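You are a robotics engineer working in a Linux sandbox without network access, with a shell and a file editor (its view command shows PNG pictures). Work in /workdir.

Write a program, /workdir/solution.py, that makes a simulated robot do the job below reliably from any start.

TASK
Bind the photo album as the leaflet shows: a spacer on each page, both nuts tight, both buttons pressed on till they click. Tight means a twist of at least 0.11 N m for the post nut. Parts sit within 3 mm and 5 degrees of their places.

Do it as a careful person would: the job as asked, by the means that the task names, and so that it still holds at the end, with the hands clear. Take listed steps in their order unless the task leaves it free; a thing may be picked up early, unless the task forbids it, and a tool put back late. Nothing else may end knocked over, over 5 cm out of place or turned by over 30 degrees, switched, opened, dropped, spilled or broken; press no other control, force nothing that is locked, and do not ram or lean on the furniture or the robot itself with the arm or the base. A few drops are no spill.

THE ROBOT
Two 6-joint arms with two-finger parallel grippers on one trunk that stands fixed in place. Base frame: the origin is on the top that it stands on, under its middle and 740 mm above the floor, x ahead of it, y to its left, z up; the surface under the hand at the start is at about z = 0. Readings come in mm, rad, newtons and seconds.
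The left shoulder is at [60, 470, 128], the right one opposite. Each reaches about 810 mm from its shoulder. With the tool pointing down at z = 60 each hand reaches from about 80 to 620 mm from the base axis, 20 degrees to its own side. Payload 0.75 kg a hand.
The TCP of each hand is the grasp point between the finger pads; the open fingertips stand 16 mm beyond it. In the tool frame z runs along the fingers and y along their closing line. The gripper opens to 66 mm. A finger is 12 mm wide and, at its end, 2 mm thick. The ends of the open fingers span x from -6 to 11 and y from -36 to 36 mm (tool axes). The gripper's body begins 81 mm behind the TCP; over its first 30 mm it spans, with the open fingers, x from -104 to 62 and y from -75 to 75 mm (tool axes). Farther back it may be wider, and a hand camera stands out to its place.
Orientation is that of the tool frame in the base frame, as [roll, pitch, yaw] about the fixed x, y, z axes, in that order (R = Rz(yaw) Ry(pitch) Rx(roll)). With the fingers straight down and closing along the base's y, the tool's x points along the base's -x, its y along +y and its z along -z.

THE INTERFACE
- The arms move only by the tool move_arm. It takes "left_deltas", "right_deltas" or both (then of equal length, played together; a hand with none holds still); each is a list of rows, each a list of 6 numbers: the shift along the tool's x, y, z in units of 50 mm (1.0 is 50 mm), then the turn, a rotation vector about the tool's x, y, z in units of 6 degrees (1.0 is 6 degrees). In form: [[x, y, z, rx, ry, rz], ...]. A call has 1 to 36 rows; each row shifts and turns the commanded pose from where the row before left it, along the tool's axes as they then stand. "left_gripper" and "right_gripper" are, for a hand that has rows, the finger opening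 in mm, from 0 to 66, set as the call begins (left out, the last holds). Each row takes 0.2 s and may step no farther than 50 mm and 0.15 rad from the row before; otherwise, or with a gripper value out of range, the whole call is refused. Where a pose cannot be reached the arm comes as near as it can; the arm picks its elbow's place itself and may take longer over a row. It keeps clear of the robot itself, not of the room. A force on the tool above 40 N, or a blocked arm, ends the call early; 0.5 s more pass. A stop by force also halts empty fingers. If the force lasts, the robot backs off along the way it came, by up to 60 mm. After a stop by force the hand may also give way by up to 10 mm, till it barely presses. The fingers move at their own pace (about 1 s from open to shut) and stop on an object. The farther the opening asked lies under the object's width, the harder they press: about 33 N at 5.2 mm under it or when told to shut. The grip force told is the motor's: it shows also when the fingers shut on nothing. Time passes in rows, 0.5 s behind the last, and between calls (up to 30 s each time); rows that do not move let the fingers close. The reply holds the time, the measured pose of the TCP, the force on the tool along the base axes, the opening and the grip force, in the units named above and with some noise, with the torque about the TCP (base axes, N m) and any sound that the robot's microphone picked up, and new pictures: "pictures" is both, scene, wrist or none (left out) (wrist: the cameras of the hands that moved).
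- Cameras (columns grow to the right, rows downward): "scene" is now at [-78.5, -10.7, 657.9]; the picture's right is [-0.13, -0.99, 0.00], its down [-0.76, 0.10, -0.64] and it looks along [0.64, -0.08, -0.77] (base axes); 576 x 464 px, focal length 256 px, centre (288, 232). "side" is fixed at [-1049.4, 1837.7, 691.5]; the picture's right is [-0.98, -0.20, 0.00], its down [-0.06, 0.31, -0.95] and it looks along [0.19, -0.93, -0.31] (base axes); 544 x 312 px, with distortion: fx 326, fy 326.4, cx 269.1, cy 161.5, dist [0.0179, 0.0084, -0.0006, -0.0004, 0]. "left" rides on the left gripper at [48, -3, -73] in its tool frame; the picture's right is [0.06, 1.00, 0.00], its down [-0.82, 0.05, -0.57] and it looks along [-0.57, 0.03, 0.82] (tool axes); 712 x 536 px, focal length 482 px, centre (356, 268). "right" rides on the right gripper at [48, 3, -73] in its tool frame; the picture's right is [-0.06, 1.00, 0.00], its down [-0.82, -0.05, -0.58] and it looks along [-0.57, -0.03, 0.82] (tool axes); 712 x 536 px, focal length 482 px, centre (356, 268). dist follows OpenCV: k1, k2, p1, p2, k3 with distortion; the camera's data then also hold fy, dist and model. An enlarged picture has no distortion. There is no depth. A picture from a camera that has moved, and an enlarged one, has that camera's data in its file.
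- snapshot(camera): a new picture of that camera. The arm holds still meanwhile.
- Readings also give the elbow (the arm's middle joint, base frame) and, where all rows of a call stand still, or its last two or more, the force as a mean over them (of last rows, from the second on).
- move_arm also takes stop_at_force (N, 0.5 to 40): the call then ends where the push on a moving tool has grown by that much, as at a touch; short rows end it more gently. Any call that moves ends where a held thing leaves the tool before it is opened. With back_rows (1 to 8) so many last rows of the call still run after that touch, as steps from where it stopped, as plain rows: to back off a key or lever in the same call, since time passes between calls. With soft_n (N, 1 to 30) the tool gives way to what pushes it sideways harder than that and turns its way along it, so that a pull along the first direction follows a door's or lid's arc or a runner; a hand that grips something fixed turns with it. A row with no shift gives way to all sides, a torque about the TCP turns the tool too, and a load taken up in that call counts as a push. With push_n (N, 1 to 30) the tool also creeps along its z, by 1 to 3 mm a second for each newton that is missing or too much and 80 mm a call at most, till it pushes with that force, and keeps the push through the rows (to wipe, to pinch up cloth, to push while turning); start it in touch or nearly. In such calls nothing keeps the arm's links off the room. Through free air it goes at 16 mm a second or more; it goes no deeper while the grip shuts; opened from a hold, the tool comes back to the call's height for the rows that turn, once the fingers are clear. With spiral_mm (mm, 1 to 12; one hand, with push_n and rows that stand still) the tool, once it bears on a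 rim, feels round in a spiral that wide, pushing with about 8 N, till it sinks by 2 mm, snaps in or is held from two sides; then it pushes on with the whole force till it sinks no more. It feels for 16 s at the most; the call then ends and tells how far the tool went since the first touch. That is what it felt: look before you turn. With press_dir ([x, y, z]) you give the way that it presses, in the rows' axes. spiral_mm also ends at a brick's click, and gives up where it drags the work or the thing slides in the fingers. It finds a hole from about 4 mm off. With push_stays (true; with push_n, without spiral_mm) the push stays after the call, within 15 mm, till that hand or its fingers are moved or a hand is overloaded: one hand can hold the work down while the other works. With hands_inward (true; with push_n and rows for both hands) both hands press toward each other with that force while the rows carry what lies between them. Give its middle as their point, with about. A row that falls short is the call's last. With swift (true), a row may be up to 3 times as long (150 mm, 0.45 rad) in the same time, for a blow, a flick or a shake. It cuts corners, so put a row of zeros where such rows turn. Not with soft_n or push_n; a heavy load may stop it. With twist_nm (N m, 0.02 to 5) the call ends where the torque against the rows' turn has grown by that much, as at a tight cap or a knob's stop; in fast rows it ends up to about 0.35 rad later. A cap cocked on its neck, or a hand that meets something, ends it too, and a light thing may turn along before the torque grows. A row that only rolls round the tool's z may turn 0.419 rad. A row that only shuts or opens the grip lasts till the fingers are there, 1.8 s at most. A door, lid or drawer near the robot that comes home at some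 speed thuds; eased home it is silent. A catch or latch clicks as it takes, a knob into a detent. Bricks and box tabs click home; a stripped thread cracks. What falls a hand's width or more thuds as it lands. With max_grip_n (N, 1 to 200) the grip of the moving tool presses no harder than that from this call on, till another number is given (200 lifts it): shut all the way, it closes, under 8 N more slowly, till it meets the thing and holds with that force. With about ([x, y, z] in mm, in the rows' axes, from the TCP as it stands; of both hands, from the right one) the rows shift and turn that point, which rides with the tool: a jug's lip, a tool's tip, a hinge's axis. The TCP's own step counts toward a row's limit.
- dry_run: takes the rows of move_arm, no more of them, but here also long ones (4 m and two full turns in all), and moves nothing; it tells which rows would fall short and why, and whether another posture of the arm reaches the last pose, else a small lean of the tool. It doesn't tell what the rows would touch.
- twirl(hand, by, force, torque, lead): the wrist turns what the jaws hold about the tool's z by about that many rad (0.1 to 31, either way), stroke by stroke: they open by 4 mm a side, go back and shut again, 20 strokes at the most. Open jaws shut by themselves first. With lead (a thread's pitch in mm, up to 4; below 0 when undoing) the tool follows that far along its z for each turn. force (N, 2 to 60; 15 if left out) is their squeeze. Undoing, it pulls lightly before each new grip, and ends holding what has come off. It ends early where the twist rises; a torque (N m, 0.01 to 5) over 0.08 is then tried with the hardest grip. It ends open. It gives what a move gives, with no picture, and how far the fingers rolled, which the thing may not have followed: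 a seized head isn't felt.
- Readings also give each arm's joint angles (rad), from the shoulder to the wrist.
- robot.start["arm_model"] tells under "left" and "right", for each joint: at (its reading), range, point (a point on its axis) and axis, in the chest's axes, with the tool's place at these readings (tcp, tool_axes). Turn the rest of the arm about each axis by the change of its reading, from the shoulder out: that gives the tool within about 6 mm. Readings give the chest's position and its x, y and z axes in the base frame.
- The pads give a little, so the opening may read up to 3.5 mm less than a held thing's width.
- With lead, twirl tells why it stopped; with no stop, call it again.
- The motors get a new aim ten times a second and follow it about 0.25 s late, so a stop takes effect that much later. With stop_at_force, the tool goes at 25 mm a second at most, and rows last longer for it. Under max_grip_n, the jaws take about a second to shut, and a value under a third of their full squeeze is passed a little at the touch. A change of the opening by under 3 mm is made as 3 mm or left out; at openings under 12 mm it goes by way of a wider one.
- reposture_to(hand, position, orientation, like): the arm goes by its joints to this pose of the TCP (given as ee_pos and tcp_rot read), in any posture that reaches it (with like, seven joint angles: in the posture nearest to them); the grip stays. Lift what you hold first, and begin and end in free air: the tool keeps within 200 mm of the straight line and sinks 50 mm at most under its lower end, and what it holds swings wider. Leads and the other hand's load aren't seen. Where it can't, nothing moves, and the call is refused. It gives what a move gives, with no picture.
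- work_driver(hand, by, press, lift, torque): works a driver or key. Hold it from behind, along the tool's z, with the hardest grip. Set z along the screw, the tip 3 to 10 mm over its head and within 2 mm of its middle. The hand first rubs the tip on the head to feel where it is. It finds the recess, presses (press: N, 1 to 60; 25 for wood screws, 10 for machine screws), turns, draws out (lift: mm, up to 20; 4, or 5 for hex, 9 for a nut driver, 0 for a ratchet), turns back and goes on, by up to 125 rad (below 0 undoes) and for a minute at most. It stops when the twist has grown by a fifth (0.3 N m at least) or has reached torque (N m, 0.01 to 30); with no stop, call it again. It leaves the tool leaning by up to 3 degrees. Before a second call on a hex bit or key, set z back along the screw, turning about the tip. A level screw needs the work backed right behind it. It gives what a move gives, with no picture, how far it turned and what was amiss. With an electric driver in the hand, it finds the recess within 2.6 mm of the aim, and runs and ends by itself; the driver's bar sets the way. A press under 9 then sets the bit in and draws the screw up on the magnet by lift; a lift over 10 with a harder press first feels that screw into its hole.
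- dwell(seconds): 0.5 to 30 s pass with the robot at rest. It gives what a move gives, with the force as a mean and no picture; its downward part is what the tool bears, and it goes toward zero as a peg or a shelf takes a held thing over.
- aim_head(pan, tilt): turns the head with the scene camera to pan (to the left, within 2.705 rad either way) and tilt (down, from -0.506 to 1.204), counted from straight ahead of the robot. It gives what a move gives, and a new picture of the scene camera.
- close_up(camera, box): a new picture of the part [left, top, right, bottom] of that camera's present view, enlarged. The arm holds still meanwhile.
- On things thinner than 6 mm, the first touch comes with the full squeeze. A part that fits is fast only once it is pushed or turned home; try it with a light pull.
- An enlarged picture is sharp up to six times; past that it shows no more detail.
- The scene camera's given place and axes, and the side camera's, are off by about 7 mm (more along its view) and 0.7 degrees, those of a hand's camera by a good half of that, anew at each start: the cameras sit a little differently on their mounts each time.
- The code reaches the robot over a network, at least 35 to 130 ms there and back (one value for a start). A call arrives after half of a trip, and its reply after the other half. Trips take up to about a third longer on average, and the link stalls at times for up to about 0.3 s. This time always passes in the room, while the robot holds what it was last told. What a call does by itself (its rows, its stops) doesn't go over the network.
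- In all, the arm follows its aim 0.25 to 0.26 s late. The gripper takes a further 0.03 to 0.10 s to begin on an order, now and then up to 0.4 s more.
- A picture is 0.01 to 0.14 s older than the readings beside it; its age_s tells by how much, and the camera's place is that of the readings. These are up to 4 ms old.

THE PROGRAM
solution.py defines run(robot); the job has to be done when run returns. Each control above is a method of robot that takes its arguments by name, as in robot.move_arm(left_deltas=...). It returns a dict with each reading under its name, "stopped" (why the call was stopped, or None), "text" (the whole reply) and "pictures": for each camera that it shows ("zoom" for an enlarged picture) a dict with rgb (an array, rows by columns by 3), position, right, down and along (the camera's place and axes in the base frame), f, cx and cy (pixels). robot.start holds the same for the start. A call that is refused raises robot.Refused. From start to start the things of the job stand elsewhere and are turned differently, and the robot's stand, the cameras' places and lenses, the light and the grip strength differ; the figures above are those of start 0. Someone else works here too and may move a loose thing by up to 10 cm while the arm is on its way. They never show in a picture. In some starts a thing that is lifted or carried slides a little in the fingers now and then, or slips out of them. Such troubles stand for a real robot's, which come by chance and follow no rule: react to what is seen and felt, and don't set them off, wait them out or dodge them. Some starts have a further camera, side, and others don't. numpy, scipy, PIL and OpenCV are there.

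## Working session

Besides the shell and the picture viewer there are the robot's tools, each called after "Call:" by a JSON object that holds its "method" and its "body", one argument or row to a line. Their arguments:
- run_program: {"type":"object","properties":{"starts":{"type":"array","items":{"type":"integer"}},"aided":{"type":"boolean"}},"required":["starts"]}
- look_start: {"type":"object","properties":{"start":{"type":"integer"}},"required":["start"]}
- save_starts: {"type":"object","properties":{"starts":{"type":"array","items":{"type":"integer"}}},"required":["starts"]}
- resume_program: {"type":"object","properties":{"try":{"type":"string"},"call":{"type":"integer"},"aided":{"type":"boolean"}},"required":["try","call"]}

Start 0 reads:
clock: 0.0
left_ee_pos: [287.2, 18.6, 221.5]
left_tcp_rot: [3.121, -0.01, 3.135]
left_wrist_force: [-0.4, 0.4, -0.3]
left_wrist_torque: [0.05, 0.02, 0.02]
left_gripper_width: 66.0
left_gripper_force: 0.1
left_joint angles: [1.105, 0.616, 0.0, 0.674, 0.0, 1.876, 1.096]
left_elbow: [160.0, 272.0, 338.0]
right_ee_pos: [382.8, -258.3, 224.1]
right_tcp_rot: [-3.129, -0.017, -3.135]
right_wrist_force: [0.9, -0.3, -0.1]
right_wrist_torque: [0.01, 0.0, -0.01]
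right_gripper_width: 66.0
right_gripper_force: 0.0
right_joint angles: [0.579, 0.103, 0.0, 1.456, 0.0, 1.604, 0.572]
right_elbow: [135.1, -421.1, 420.0]
chest position: [-0.1, 0.0, 128.1]
chest axes: [[1.0, 0.0004, 0.0], [-0.0004, 1.0, 0.0], [0.0, 0.0, 1.0]]
head pan, tilt: [-0.129, 0.873]
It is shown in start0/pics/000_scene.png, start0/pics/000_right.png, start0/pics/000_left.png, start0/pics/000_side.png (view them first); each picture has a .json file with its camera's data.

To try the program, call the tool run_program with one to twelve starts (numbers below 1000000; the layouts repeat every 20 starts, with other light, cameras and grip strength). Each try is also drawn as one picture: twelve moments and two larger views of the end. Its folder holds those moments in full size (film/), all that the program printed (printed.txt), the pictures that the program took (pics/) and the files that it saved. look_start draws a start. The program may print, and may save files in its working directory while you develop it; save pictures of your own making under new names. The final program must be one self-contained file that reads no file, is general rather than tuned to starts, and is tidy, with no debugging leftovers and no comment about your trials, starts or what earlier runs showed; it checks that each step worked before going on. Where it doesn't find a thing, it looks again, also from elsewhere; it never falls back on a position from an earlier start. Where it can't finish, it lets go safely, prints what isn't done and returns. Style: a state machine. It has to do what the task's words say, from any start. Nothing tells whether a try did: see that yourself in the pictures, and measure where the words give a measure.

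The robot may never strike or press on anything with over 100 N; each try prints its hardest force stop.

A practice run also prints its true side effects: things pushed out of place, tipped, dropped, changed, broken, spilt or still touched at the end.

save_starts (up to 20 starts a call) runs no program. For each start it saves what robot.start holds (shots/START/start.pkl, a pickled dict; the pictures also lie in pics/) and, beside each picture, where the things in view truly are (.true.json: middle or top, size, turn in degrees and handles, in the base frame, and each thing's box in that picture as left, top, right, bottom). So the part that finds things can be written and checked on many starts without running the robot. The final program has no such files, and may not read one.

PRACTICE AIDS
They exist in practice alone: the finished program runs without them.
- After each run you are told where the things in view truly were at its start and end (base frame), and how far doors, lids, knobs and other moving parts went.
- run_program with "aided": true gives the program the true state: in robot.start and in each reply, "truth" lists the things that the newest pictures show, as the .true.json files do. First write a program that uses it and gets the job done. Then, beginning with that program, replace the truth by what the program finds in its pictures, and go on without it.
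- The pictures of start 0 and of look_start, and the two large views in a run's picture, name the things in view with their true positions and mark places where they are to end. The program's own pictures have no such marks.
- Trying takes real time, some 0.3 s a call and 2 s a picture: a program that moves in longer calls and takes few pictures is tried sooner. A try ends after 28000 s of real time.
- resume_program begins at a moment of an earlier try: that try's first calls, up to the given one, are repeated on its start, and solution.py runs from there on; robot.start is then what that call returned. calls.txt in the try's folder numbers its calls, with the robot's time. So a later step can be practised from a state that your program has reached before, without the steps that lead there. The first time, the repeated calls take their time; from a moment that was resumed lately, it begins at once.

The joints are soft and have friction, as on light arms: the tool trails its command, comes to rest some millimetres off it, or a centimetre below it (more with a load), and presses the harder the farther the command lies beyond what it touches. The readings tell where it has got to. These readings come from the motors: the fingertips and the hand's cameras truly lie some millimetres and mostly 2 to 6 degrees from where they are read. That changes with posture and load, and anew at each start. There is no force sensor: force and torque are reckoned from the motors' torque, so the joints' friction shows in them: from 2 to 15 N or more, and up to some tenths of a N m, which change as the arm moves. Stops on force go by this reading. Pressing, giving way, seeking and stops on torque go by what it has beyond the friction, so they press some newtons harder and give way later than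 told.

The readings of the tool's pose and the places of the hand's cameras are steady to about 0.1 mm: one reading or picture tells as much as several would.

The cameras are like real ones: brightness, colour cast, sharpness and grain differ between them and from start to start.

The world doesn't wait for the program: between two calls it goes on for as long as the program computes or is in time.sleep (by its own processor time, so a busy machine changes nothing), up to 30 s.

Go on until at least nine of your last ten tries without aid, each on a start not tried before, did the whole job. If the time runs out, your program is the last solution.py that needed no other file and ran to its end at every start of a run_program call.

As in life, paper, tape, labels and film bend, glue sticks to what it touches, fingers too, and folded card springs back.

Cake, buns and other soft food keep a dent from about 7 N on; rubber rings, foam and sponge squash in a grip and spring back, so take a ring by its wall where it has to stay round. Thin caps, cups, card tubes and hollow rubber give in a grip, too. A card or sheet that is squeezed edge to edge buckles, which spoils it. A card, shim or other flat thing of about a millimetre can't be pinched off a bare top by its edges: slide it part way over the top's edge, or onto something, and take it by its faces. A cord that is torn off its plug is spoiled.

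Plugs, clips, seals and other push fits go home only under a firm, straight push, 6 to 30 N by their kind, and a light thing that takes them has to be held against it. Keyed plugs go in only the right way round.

```bash
cd /workdir; ls -laR . | head -50; cat start0/pics/*.json; nproc; free -g; python3 -c "import numpy, scipy, cv2, PIL; print(numpy.__version__, scipy.__version__, cv2.__version__, PIL.__version__)"
```

```text
.:
total 16
drwxr-xr-x  4 agent agent 4096 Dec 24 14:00 .
drwxr-xr-x 22 root  root  4096 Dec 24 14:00 ..
drwxr-xr-x  2 agent agent 4096 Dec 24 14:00 pics
drwxr-xr-x  3 agent agent 4096 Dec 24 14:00 start0

./pics:
total 8
drwxr-xr-x 2 agent agent 4096 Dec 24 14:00 .
drwxr-xr-x 4 agent agent 4096 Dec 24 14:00 ..

./start0:
total 12
drwxr-xr-x 3 agent agent 4096 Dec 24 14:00 .
drwxr-xr-x 4 agent agent 4096 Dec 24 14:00 ..
drwxr-xr-x 2 agent agent 4096 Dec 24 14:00 pics

./start0/pics:
total 1600
drwxr-xr-x 2 agent agent   4096 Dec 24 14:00 .
drwxr-xr-x 3 agent agent   4096 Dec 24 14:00 ..
-rw-r--r-- 1 agent agent    194 Jan  1  1970 000_left.json
-rw-r--r-- 1 agent agent 465265 Jan  1  1970 000_left.png
-rw-r--r-- 1 agent agent    198 Jan  1  1970 000_right.json
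-rw-r--r-- 1 agent agent 456034 Jan  1  1970 000_right.png
-rw-r--r-- 1 agent agent    195 Jan  1  1970 000_scene.json
-rw-r--r-- 1 agent agent 464159 Jan  1  1970 000_scene.png
-rw-r--r-- 1 agent agent    278 Jan  1  1970 000_side.json
-rw-r--r-- 1 agent agent 221077 Jan  1  1970 000_side.png
{"position": [240.3, 13.6, 295.4], "right": [-0.0512, 0.9985, 0.0226], "down": [0.8229, 0.0294, 0.5674], "along": [0.5659, 0.0475, -0.8231], "f": 481.7, "cx": 356.0, "cy": 268.0, "age_s": 0.072}{"position": [336.9, -254.8, 298.8], "right": [0.0536, 0.9984, -0.0127], "down": [0.8266, -0.0373, 0.5615], "along": [0.5602, -0.0406, -0.8274], "f": 481.7, "cx": 356.0, "cy": 268.0, "age_s": 0.082}{"position": [-78.5, -10.7, 657.9], "right": [-0.129, -0.9916, 0.0], "down": [-0.7594, 0.0988, -0.6431], "along": [0.6377, -0.0829, -0.7658], "f": 255.6, "cx": 288.0, "cy": 232.0, "age_s": 0.079}{"position": [-1049.4, 1837.7, 691.5], "right": [-0.9801, -0.1986, 0.0], "down": [-0.0624, 0.3078, -0.9494], "along": [0.1886, -0.9305, -0.3141], "f": 326.0, "cx": 269.1, "cy": 161.5, "fy": 326.4, "dist": [0.0179, 0.0084, -0.0006, -0.0004, 0], "model": "radial", "age_s": 0.097}2
               total        used        free      shared  buff/cache   available
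Mem:               3           0           3           0           0           3
Swap:              0           0           0
2.3.5 1.16.1 4.12.0 12.3.0
```

View /workdir/start0/pics/000_scene.png

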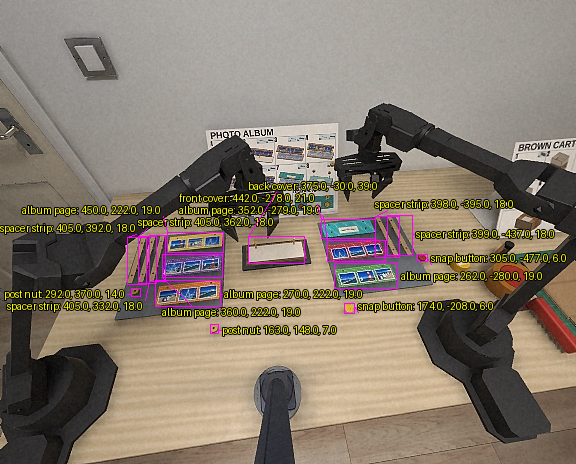

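View /workdir/start0/pics/000_right.png

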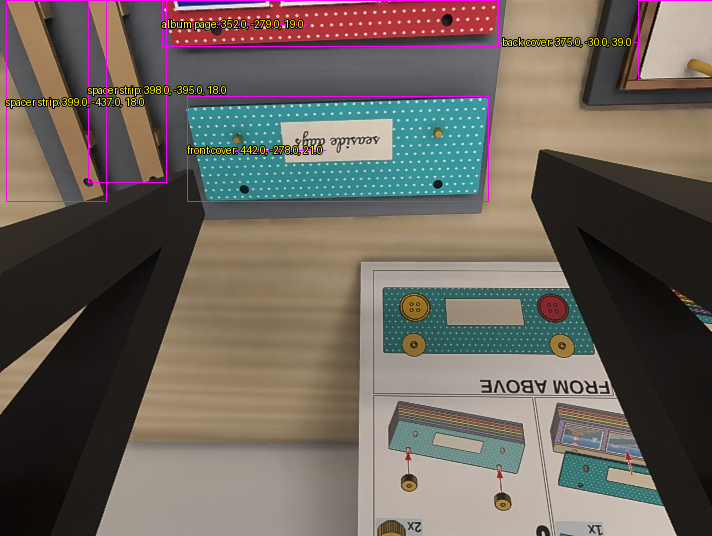

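View /workdir/start0/pics/000_left.png

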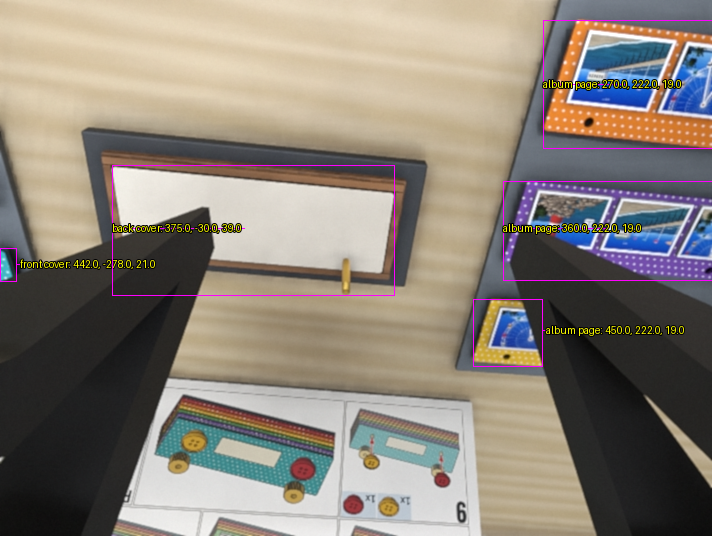

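View /workdir/start0/pics/000_side.png

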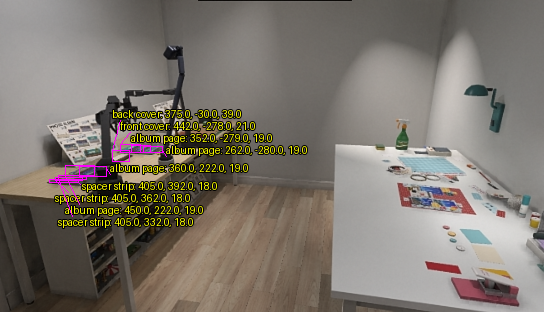

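Call:
{"method": "save_starts", "body": {
  "starts": [0,1,2,3,4,5,6,7,8,9,10,11,12,13,14,15,16,17,18,19]
}}

```text
shots/0: start.pkl, pics/000_scene.true.json, pics/000_right.true.json, pics/000_left.true.json, pics/000_side.true.json
shots/1: start.pkl, pics/000_scene.true.json, pics/000_right.true.json, pics/000_left.true.json, pics/000_side.true.json
shots/2: start.pkl, pics/000_scene.true.json, pics/000_right.true.json, pics/000_left.true.json, pics/000_side.true.json
shots/3: start.pkl, pics/000_scene.true.json, pics/000_right.true.json, pics/000_left.true.json, pics/000_side.true.json
shots/4: start.pkl, pics/000_scene.true.json, pics/000_right.true.json, pics/000_left.true.json, pics/000_side.true.json
shots/5: start.pkl, pics/000_scene.true.json, pics/000_right.true.json, pics/000_left.true.json, pics/000_side.true.json
shots/6: start.pkl, pics/000_scene.true.json, pics/000_right.true.json, pics/000_left.true.json, pics/000_side.true.json
shots/7: start.pkl, pics/000_scene.true.json, pics/000_right.true.json, pics/000_left.true.json, pics/000_side.true.json
shots/8: start.pkl, pics/000_scene.true.json, pics/000_right.true.json, pics/000_left.true.json, pics/000_side.true.json
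shots/9: start.pkl, pics/000_scene.true.json, pics/000_right.true.json, pics/000_left.true.json, pics/000_side.true.json
shots/10: start.pkl, pics/000_scene.true.json, pics/000_right.true.json, pics/000_left.true.json, pics/000_side.true.json
shots/11: start.pkl, pics/000_scene.true.json, pics/000_right.true.json, pics/000_left.true.json, pics/000_side.true.json
shots/12: start.pkl, pics/000_scene.true.json, pics/000_right.true.json, pics/000_left.true.json, pics/000_side.true.json
shots/13: start.pkl, pics/000_scene.true.json, pics/000_right.true.json, pics/000_left.true.json, pics/000_side.true.json
shots/14: start.pkl, pics/000_scene.true.json, pics/000_right.true.json, pics/000_left.true.json, pics/000_side.true.json
shots/15: start.pkl, pics/000_scene.true.json, pics/000_right.true.json, pics/000_left.true.json, pics/000_side.true.json
shots/16: start.pkl, pics/000_scene.true.json, pics/000_right.true.json, pics/000_left.true.json, pics/000_side.true.json
shots/17: start.pkl, pics/000_scene.true.json, pics/000_right.true.json, pics/000_left.true.json, pics/000_side.true.json
shots/18: start.pkl, pics/000_scene.true.json, pics/000_right.true.json, pics/000_left.true.json, pics/000_side.true.json
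shots/19: start.pkl, pics/000_scene.true.json, pics/000_right.true.json, pics/000_left.true.json, pics/000_side.true.json
```

```bash
cd /workdir; ls -R shots/0; python3 - <<'E'
import json,pickle
d=json.load(open('shots/0/pics/000_scene.true.json'))
print(type(d))
for t in (d if isinstance(d,list) else d.items()): print(t)
s=pickle.load(open('shots/0/start.pkl','rb'))
for k,v in s.items():
    if k=='pictures':
        for c,p in v.items(): print(c,{a:(b if a!='rgb' else b.shape) for a,b in p.items()})
    else: print(k,v)
E
```

```text
shots/0:
pics
start.pkl

shots/0/pics:
000_left.json
000_left.png
000_left.true.json
000_right.json
000_right.png
000_right.true.json
000_scene.json
000_scene.png
000_scene.true.json
000_side.json
000_side.png
000_side.true.json
<class 'dict'>
('time_s', 0.0)
('things', [{'name': 'album page', 'centre': [352.0, -279.0, 19.0], 'size': [170.0, 58.0, 5.0], 'yaw': -89.0, 'tilt': 0, 'foot_top_z': [17.0, 22.0], 'box': [327, 240, 385, 261]}, {'name': 'spacer strip', 'centre': [405.0, 392.0, 18.0], 'size': [170.0, 14.0, 3.0], 'yaw': 0.0, 'tilt': 0, 'foot_top_z': [17.0, 20.0], 'box': [127, 237, 146, 284]}, {'name': 'album page', 'centre': [270.0, 222.0, 19.0], 'size': [170.0, 58.0, 5.0], 'yaw': -90.0, 'tilt': 0, 'foot_top_z': [17.0, 22.0], 'box': [155, 280, 220, 306]}, {'name': 'spacer strip', 'centre': [405.0, 362.0, 18.0], 'size': [170.0, 14.0, 3.0], 'yaw': 0.0, 'tilt': 0, 'foot_top_z': [17.0, 20.0], 'box': [138, 236, 156, 283]}, {'name': 'album page', 'centre': [450.0, 222.0, 19.0], 'size': [170.0, 58.0, 5.0], 'yaw': -90.0, 'tilt': 0, 'foot_top_z': [17.0, 22.0], 'box': [167, 232, 223, 252]}, {'name': 'spacer strip', 'centre': [405.0, 332.0, 18.0], 'size': [170.0, 14.0, 3.0], 'yaw': 0.0, 'tilt': 0, 'foot_top_z': [17.0, 20.0], 'box': [149, 235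, 165, 281]}, {'name': 'album page', 'centre': [262.0, -280.0, 19.0], 'size': [170.0, 58.0, 5.0], 'yaw': -89.0, 'tilt': 0, 'foot_top_z': [17.0, 22.0], 'box': [334, 263, 397, 288]}, {'name': 'spacer strip', 'centre': [398.0, -395.0, 18.0], 'size': [170.0, 14.0, 3.0], 'yaw': 1.0, 'tilt': 0, 'foot_top_z': [17.0, 20.0], 'box': [375, 216, 399, 257]}, {'name': 'album page', 'centre': [360.0, 222.0, 19.0], 'size': [170.0, 58.0, 5.0], 'yaw': -90.0, 'tilt': 0, 'foot_top_z': [17.0, 22.0], 'box': [162, 254, 222, 277]}, {'name': 'spacer strip', 'centre': [399.0, -437.0, 18.0], 'size': [170.0, 14.0, 3.0], 'yaw': 1.0, 'tilt': 0, 'foot_top_z': [17.0, 20.0], 'box': [387, 215, 412, 255]}, {'name': 'front cover', 'centre': [442.0, -278.0, 21.0], 'size': [170.0, 58.0, 10.0], 'yaw': -89.0, 'tilt': 0, 'foot_top_z': [17.0, 26.0], 'box': [321, 219, 375, 238]}, {'name': 'post nut', 'centre': [292.0, 370.0, 14.0], 'size': [20.0, 20.0, 13.0], 'yaw': -90.0, 'tilt': 0, 'foot_top_z': [8.0, 21.0], 'box': [131, 288, 140, 296]}, {'name': 'post nut', 'centre': [163.0, 148.0, 7.0], 'size': [20.0, 20.0, 13.0], 'yaw': -20.0, 'tilt': 0, 'foot_top_z': [0.0, 13.0], 'box': [210, 324, 218, 333]}, {'name': 'snap button', 'centre': [305.0, -477.0, 6.0], 'size': [26.0, 26.0, 11.0], 'yaw': -11.0, 'tilt': 5, 'foot_top_z': [-1.0, 13.0], 'box': [417, 254, 427, 261]}, {'name': 'snap button', 'centre': [174.0, -208.0, 6.0], 'size': [26.0, 26.0, 11.0], 'yaw': -5.0, 'tilt': 0, 'foot_top_z': [0.0, 11.0], 'box': [344, 303, 354, 313]}, {'name': 'back cover', 'centre': [375.0, -30.0, 39.0], 'size': [170.0, 58.0, 42.0], 'yaw': -90.0, 'tilt': 0, 'foot_top_z': [18.0, 60.0], 'box': [248, 236, 304, 263]}])
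stopped None
text clock: 0.0
left_ee_pos: [287.2, 18.6, 221.5]
left_tcp_rot: [3.121, -0.01, 3.135]
left_wrist_force: [-0.4, 0.4, -0.3]
left_wrist_torque: [0.05, 0.02, 0.02]
left_gripper_width: 66.0
left_gripper_force: 0.1
left_joint angles: [1.105, 0.616, 0.0, 0.674, 0.0, 1.876, 1.096]
left_elbow: [160.0, 272.0, 338.0]
right_ee_pos: [382.8, -258.3, 224.1]
right_tcp_rot: [-3.129, -0.017, -3.135]
right_wrist_force: [0.9, -0.3, -0.1]
right_wrist_torque: [0.01, 0.0, -0.01]
right_gripper_width: 66.0
right_gripper_force: 0.0
right_joint angles: [0.579, 0.103, 0.0, 1.456, 0.0, 1.604, 0.572]
right_elbow: [135.1, -421.1, 420.0]
chest position: [-0.1, 0.0, 128.1]
chest axes: [[1.0, 0.0004, 0.0], [-0.0004, 1.0, 0.0], [0.0, 0.0, 1.0]]
head pan, tilt: [-0.129, 0.873]
clock 0.0
left_ee_pos [287.2, 18.6, 221.5]
left_tcp_rot [3.121, -0.01, 3.135]
left_wrist_force [-0.4, 0.4, -0.3]
left_wrist_torque [0.05, 0.02, 0.02]
left_gripper_width 66.0
left_gripper_force 0.1
left_joint angles [1.105, 0.616, 0.0, 0.674, 0.0, 1.876, 1.096]
left_elbow [160.0, 272.0, 338.0]
right_ee_pos [382.8, -258.3, 224.1]
right_tcp_rot [-3.129, -0.017, -3.135]
right_wrist_force [0.9, -0.3, -0.1]
right_wrist_torque [0.01, 0.0, -0.01]
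right_gripper_width 66.0
right_gripper_force 0.0
right_joint angles [0.579, 0.103, 0.0, 1.456, 0.0, 1.604, 0.572]
right_elbow [135.1, -421.1, 420.0]
chest position [-0.1, 0.0, 128.1]
chest axes [[1.0, 0.0004, 0.0], [-0.0004, 1.0, 0.0], [0.0, 0.0, 1.0]]
head pan, tilt [-0.129, 0.873]
scene {'position': array([-78.5, -10.7, 657.9]), 'right': array([-0.129 , -0.9916,  0.    ]), 'down': array([-0.7594,  0.0988, -0.6431]), 'along': array([ 0.6377, -0.0829, -0.7658]), 'f': 255.6, 'cx': 288.0, 'cy': 232.0, 'age_s': 0.079, 'rgb': (464, 576, 3)}
right {'position': array([ 336.9, -254.8,  298.8]), 'right': array([ 0.0536,  0.9984, -0.0127]), 'down': array([ 0.8266, -0.0373,  0.5615]), 'along': array([ 0.5602, -0.0406, -0.8274]), 'f': 481.7, 'cx': 356.0, 'cy': 268.0, 'age_s': 0.082, 'rgb': (536, 712, 3)}
left {'position': array([240.3,  13.6, 295.4]), 'right': array([-0.0512,  0.9985,  0.0226]), 'down': array([0.8229, 0.0294, 0.5674]), 'along': array([ 0.5659,  0.0475, -0.8231]), 'f': 481.7, 'cx': 356.0, 'cy': 268.0, 'age_s': 0.072, 'rgb': (536, 712, 3)}
side {'position': array([-1049.4,  1837.7,   691.5]), 'right': array([-0.9801, -0.1986,  0.    ]), 'down': array([-0.0624,  0.3078, -0.9494]), 'along': array([ 0.1886, -0.9305, -0.3141]), 'f': 326.0, 'cx': 269.1, 'cy': 161.5, 'fy': 326.4, 'dist': array([ 0.0179,  0.0084, -0.0006, -0.0004,  0.    ]), 'model': 'radial', 'age_s': 0.097, 'rgb': (312, 544, 3)}
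arm_model {'left': {'at': [1.10444, 0.6168, 0.0, 0.67387, 0.00035, 1.87536, 1.09642], 'range': [[-3.05433, 3.05433], [-1.81514, 1.22173], [0.0, 0.0], [0.03491, 3.10669], [-3.05433, 3.05433], [-1.8326, 2.19911], [-3.05433, 3.05433]], 'point': [[60.0, 470.0, -48.0], [60.0, 470.0, 0.0], [60.0, 470.0, 0.0], [159.8, 271.6, 210.3], [246.3, 99.9, 265.6], [289.5, 14.1, 293.3], [288.3, 16.4, 188.6]], 'axis': [[0.0, 0.0, -1.0], [0.8932, 0.4496, 0.0], [0.0, 0.0, 0.0], [0.8932, 0.4496, 0.0], [-0.4321, 0.8584, -0.2766], [0.8933, 0.4495, -0.0003], [0.0112, -0.0217, 0.9997]], 'slides': [False, False, False, False, False, False, False], 'tcp': [287.3, 18.4, 93.6], 'tool_axes': [[-0.9999, 0.0073, 0.0106], [0.0075, 0.9997, 0.0216], [-0.0104, 0.0217, -0.9997]]}, 'right': {'at': [0.58015, 0.10245, 0.0, 1.45613, -0.00052, 1.60448, 0.57247], 'range': [[-3.05433, 3.05433], [-1.81514, 1.22173], [0.0, 0.0], [0.03491, 3.10669], [-3.05433, 3.05433], [-1.8326, 2.19911], [-3.05433, 3.05433]], 'point': [[60.0, -470.0, -48.0], [60.0, -470.0, 0.0], [60.0, -470.0, 0.0], [135.2, -420.7, 292.4], [302.5, -311.1, 294.8], [386.1, -256.3, 296.0], [384.2, -257.5, 191.3]], 'axis': [[0.0, 0.0, 1.0], [-0.5482, 0.8364, 0.0], [0.0, 0.0, 0.0], [-0.5482, 0.8364, 0.0], [0.8363, 0.5481, 0.0122], [-0.5482, 0.8364, -0.0004], [-0.0177, -0.0121, -0.9998]], 'slides': [False, False, False, False, False, False, False], 'tcp': [382.6, -258.7, 96.3], 'tool_axes': [[-0.9998, -0.0068, 0.017], [-0.007, 0.9999, -0.012], [-0.0169, -0.0121, -0.9998]]}}
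```

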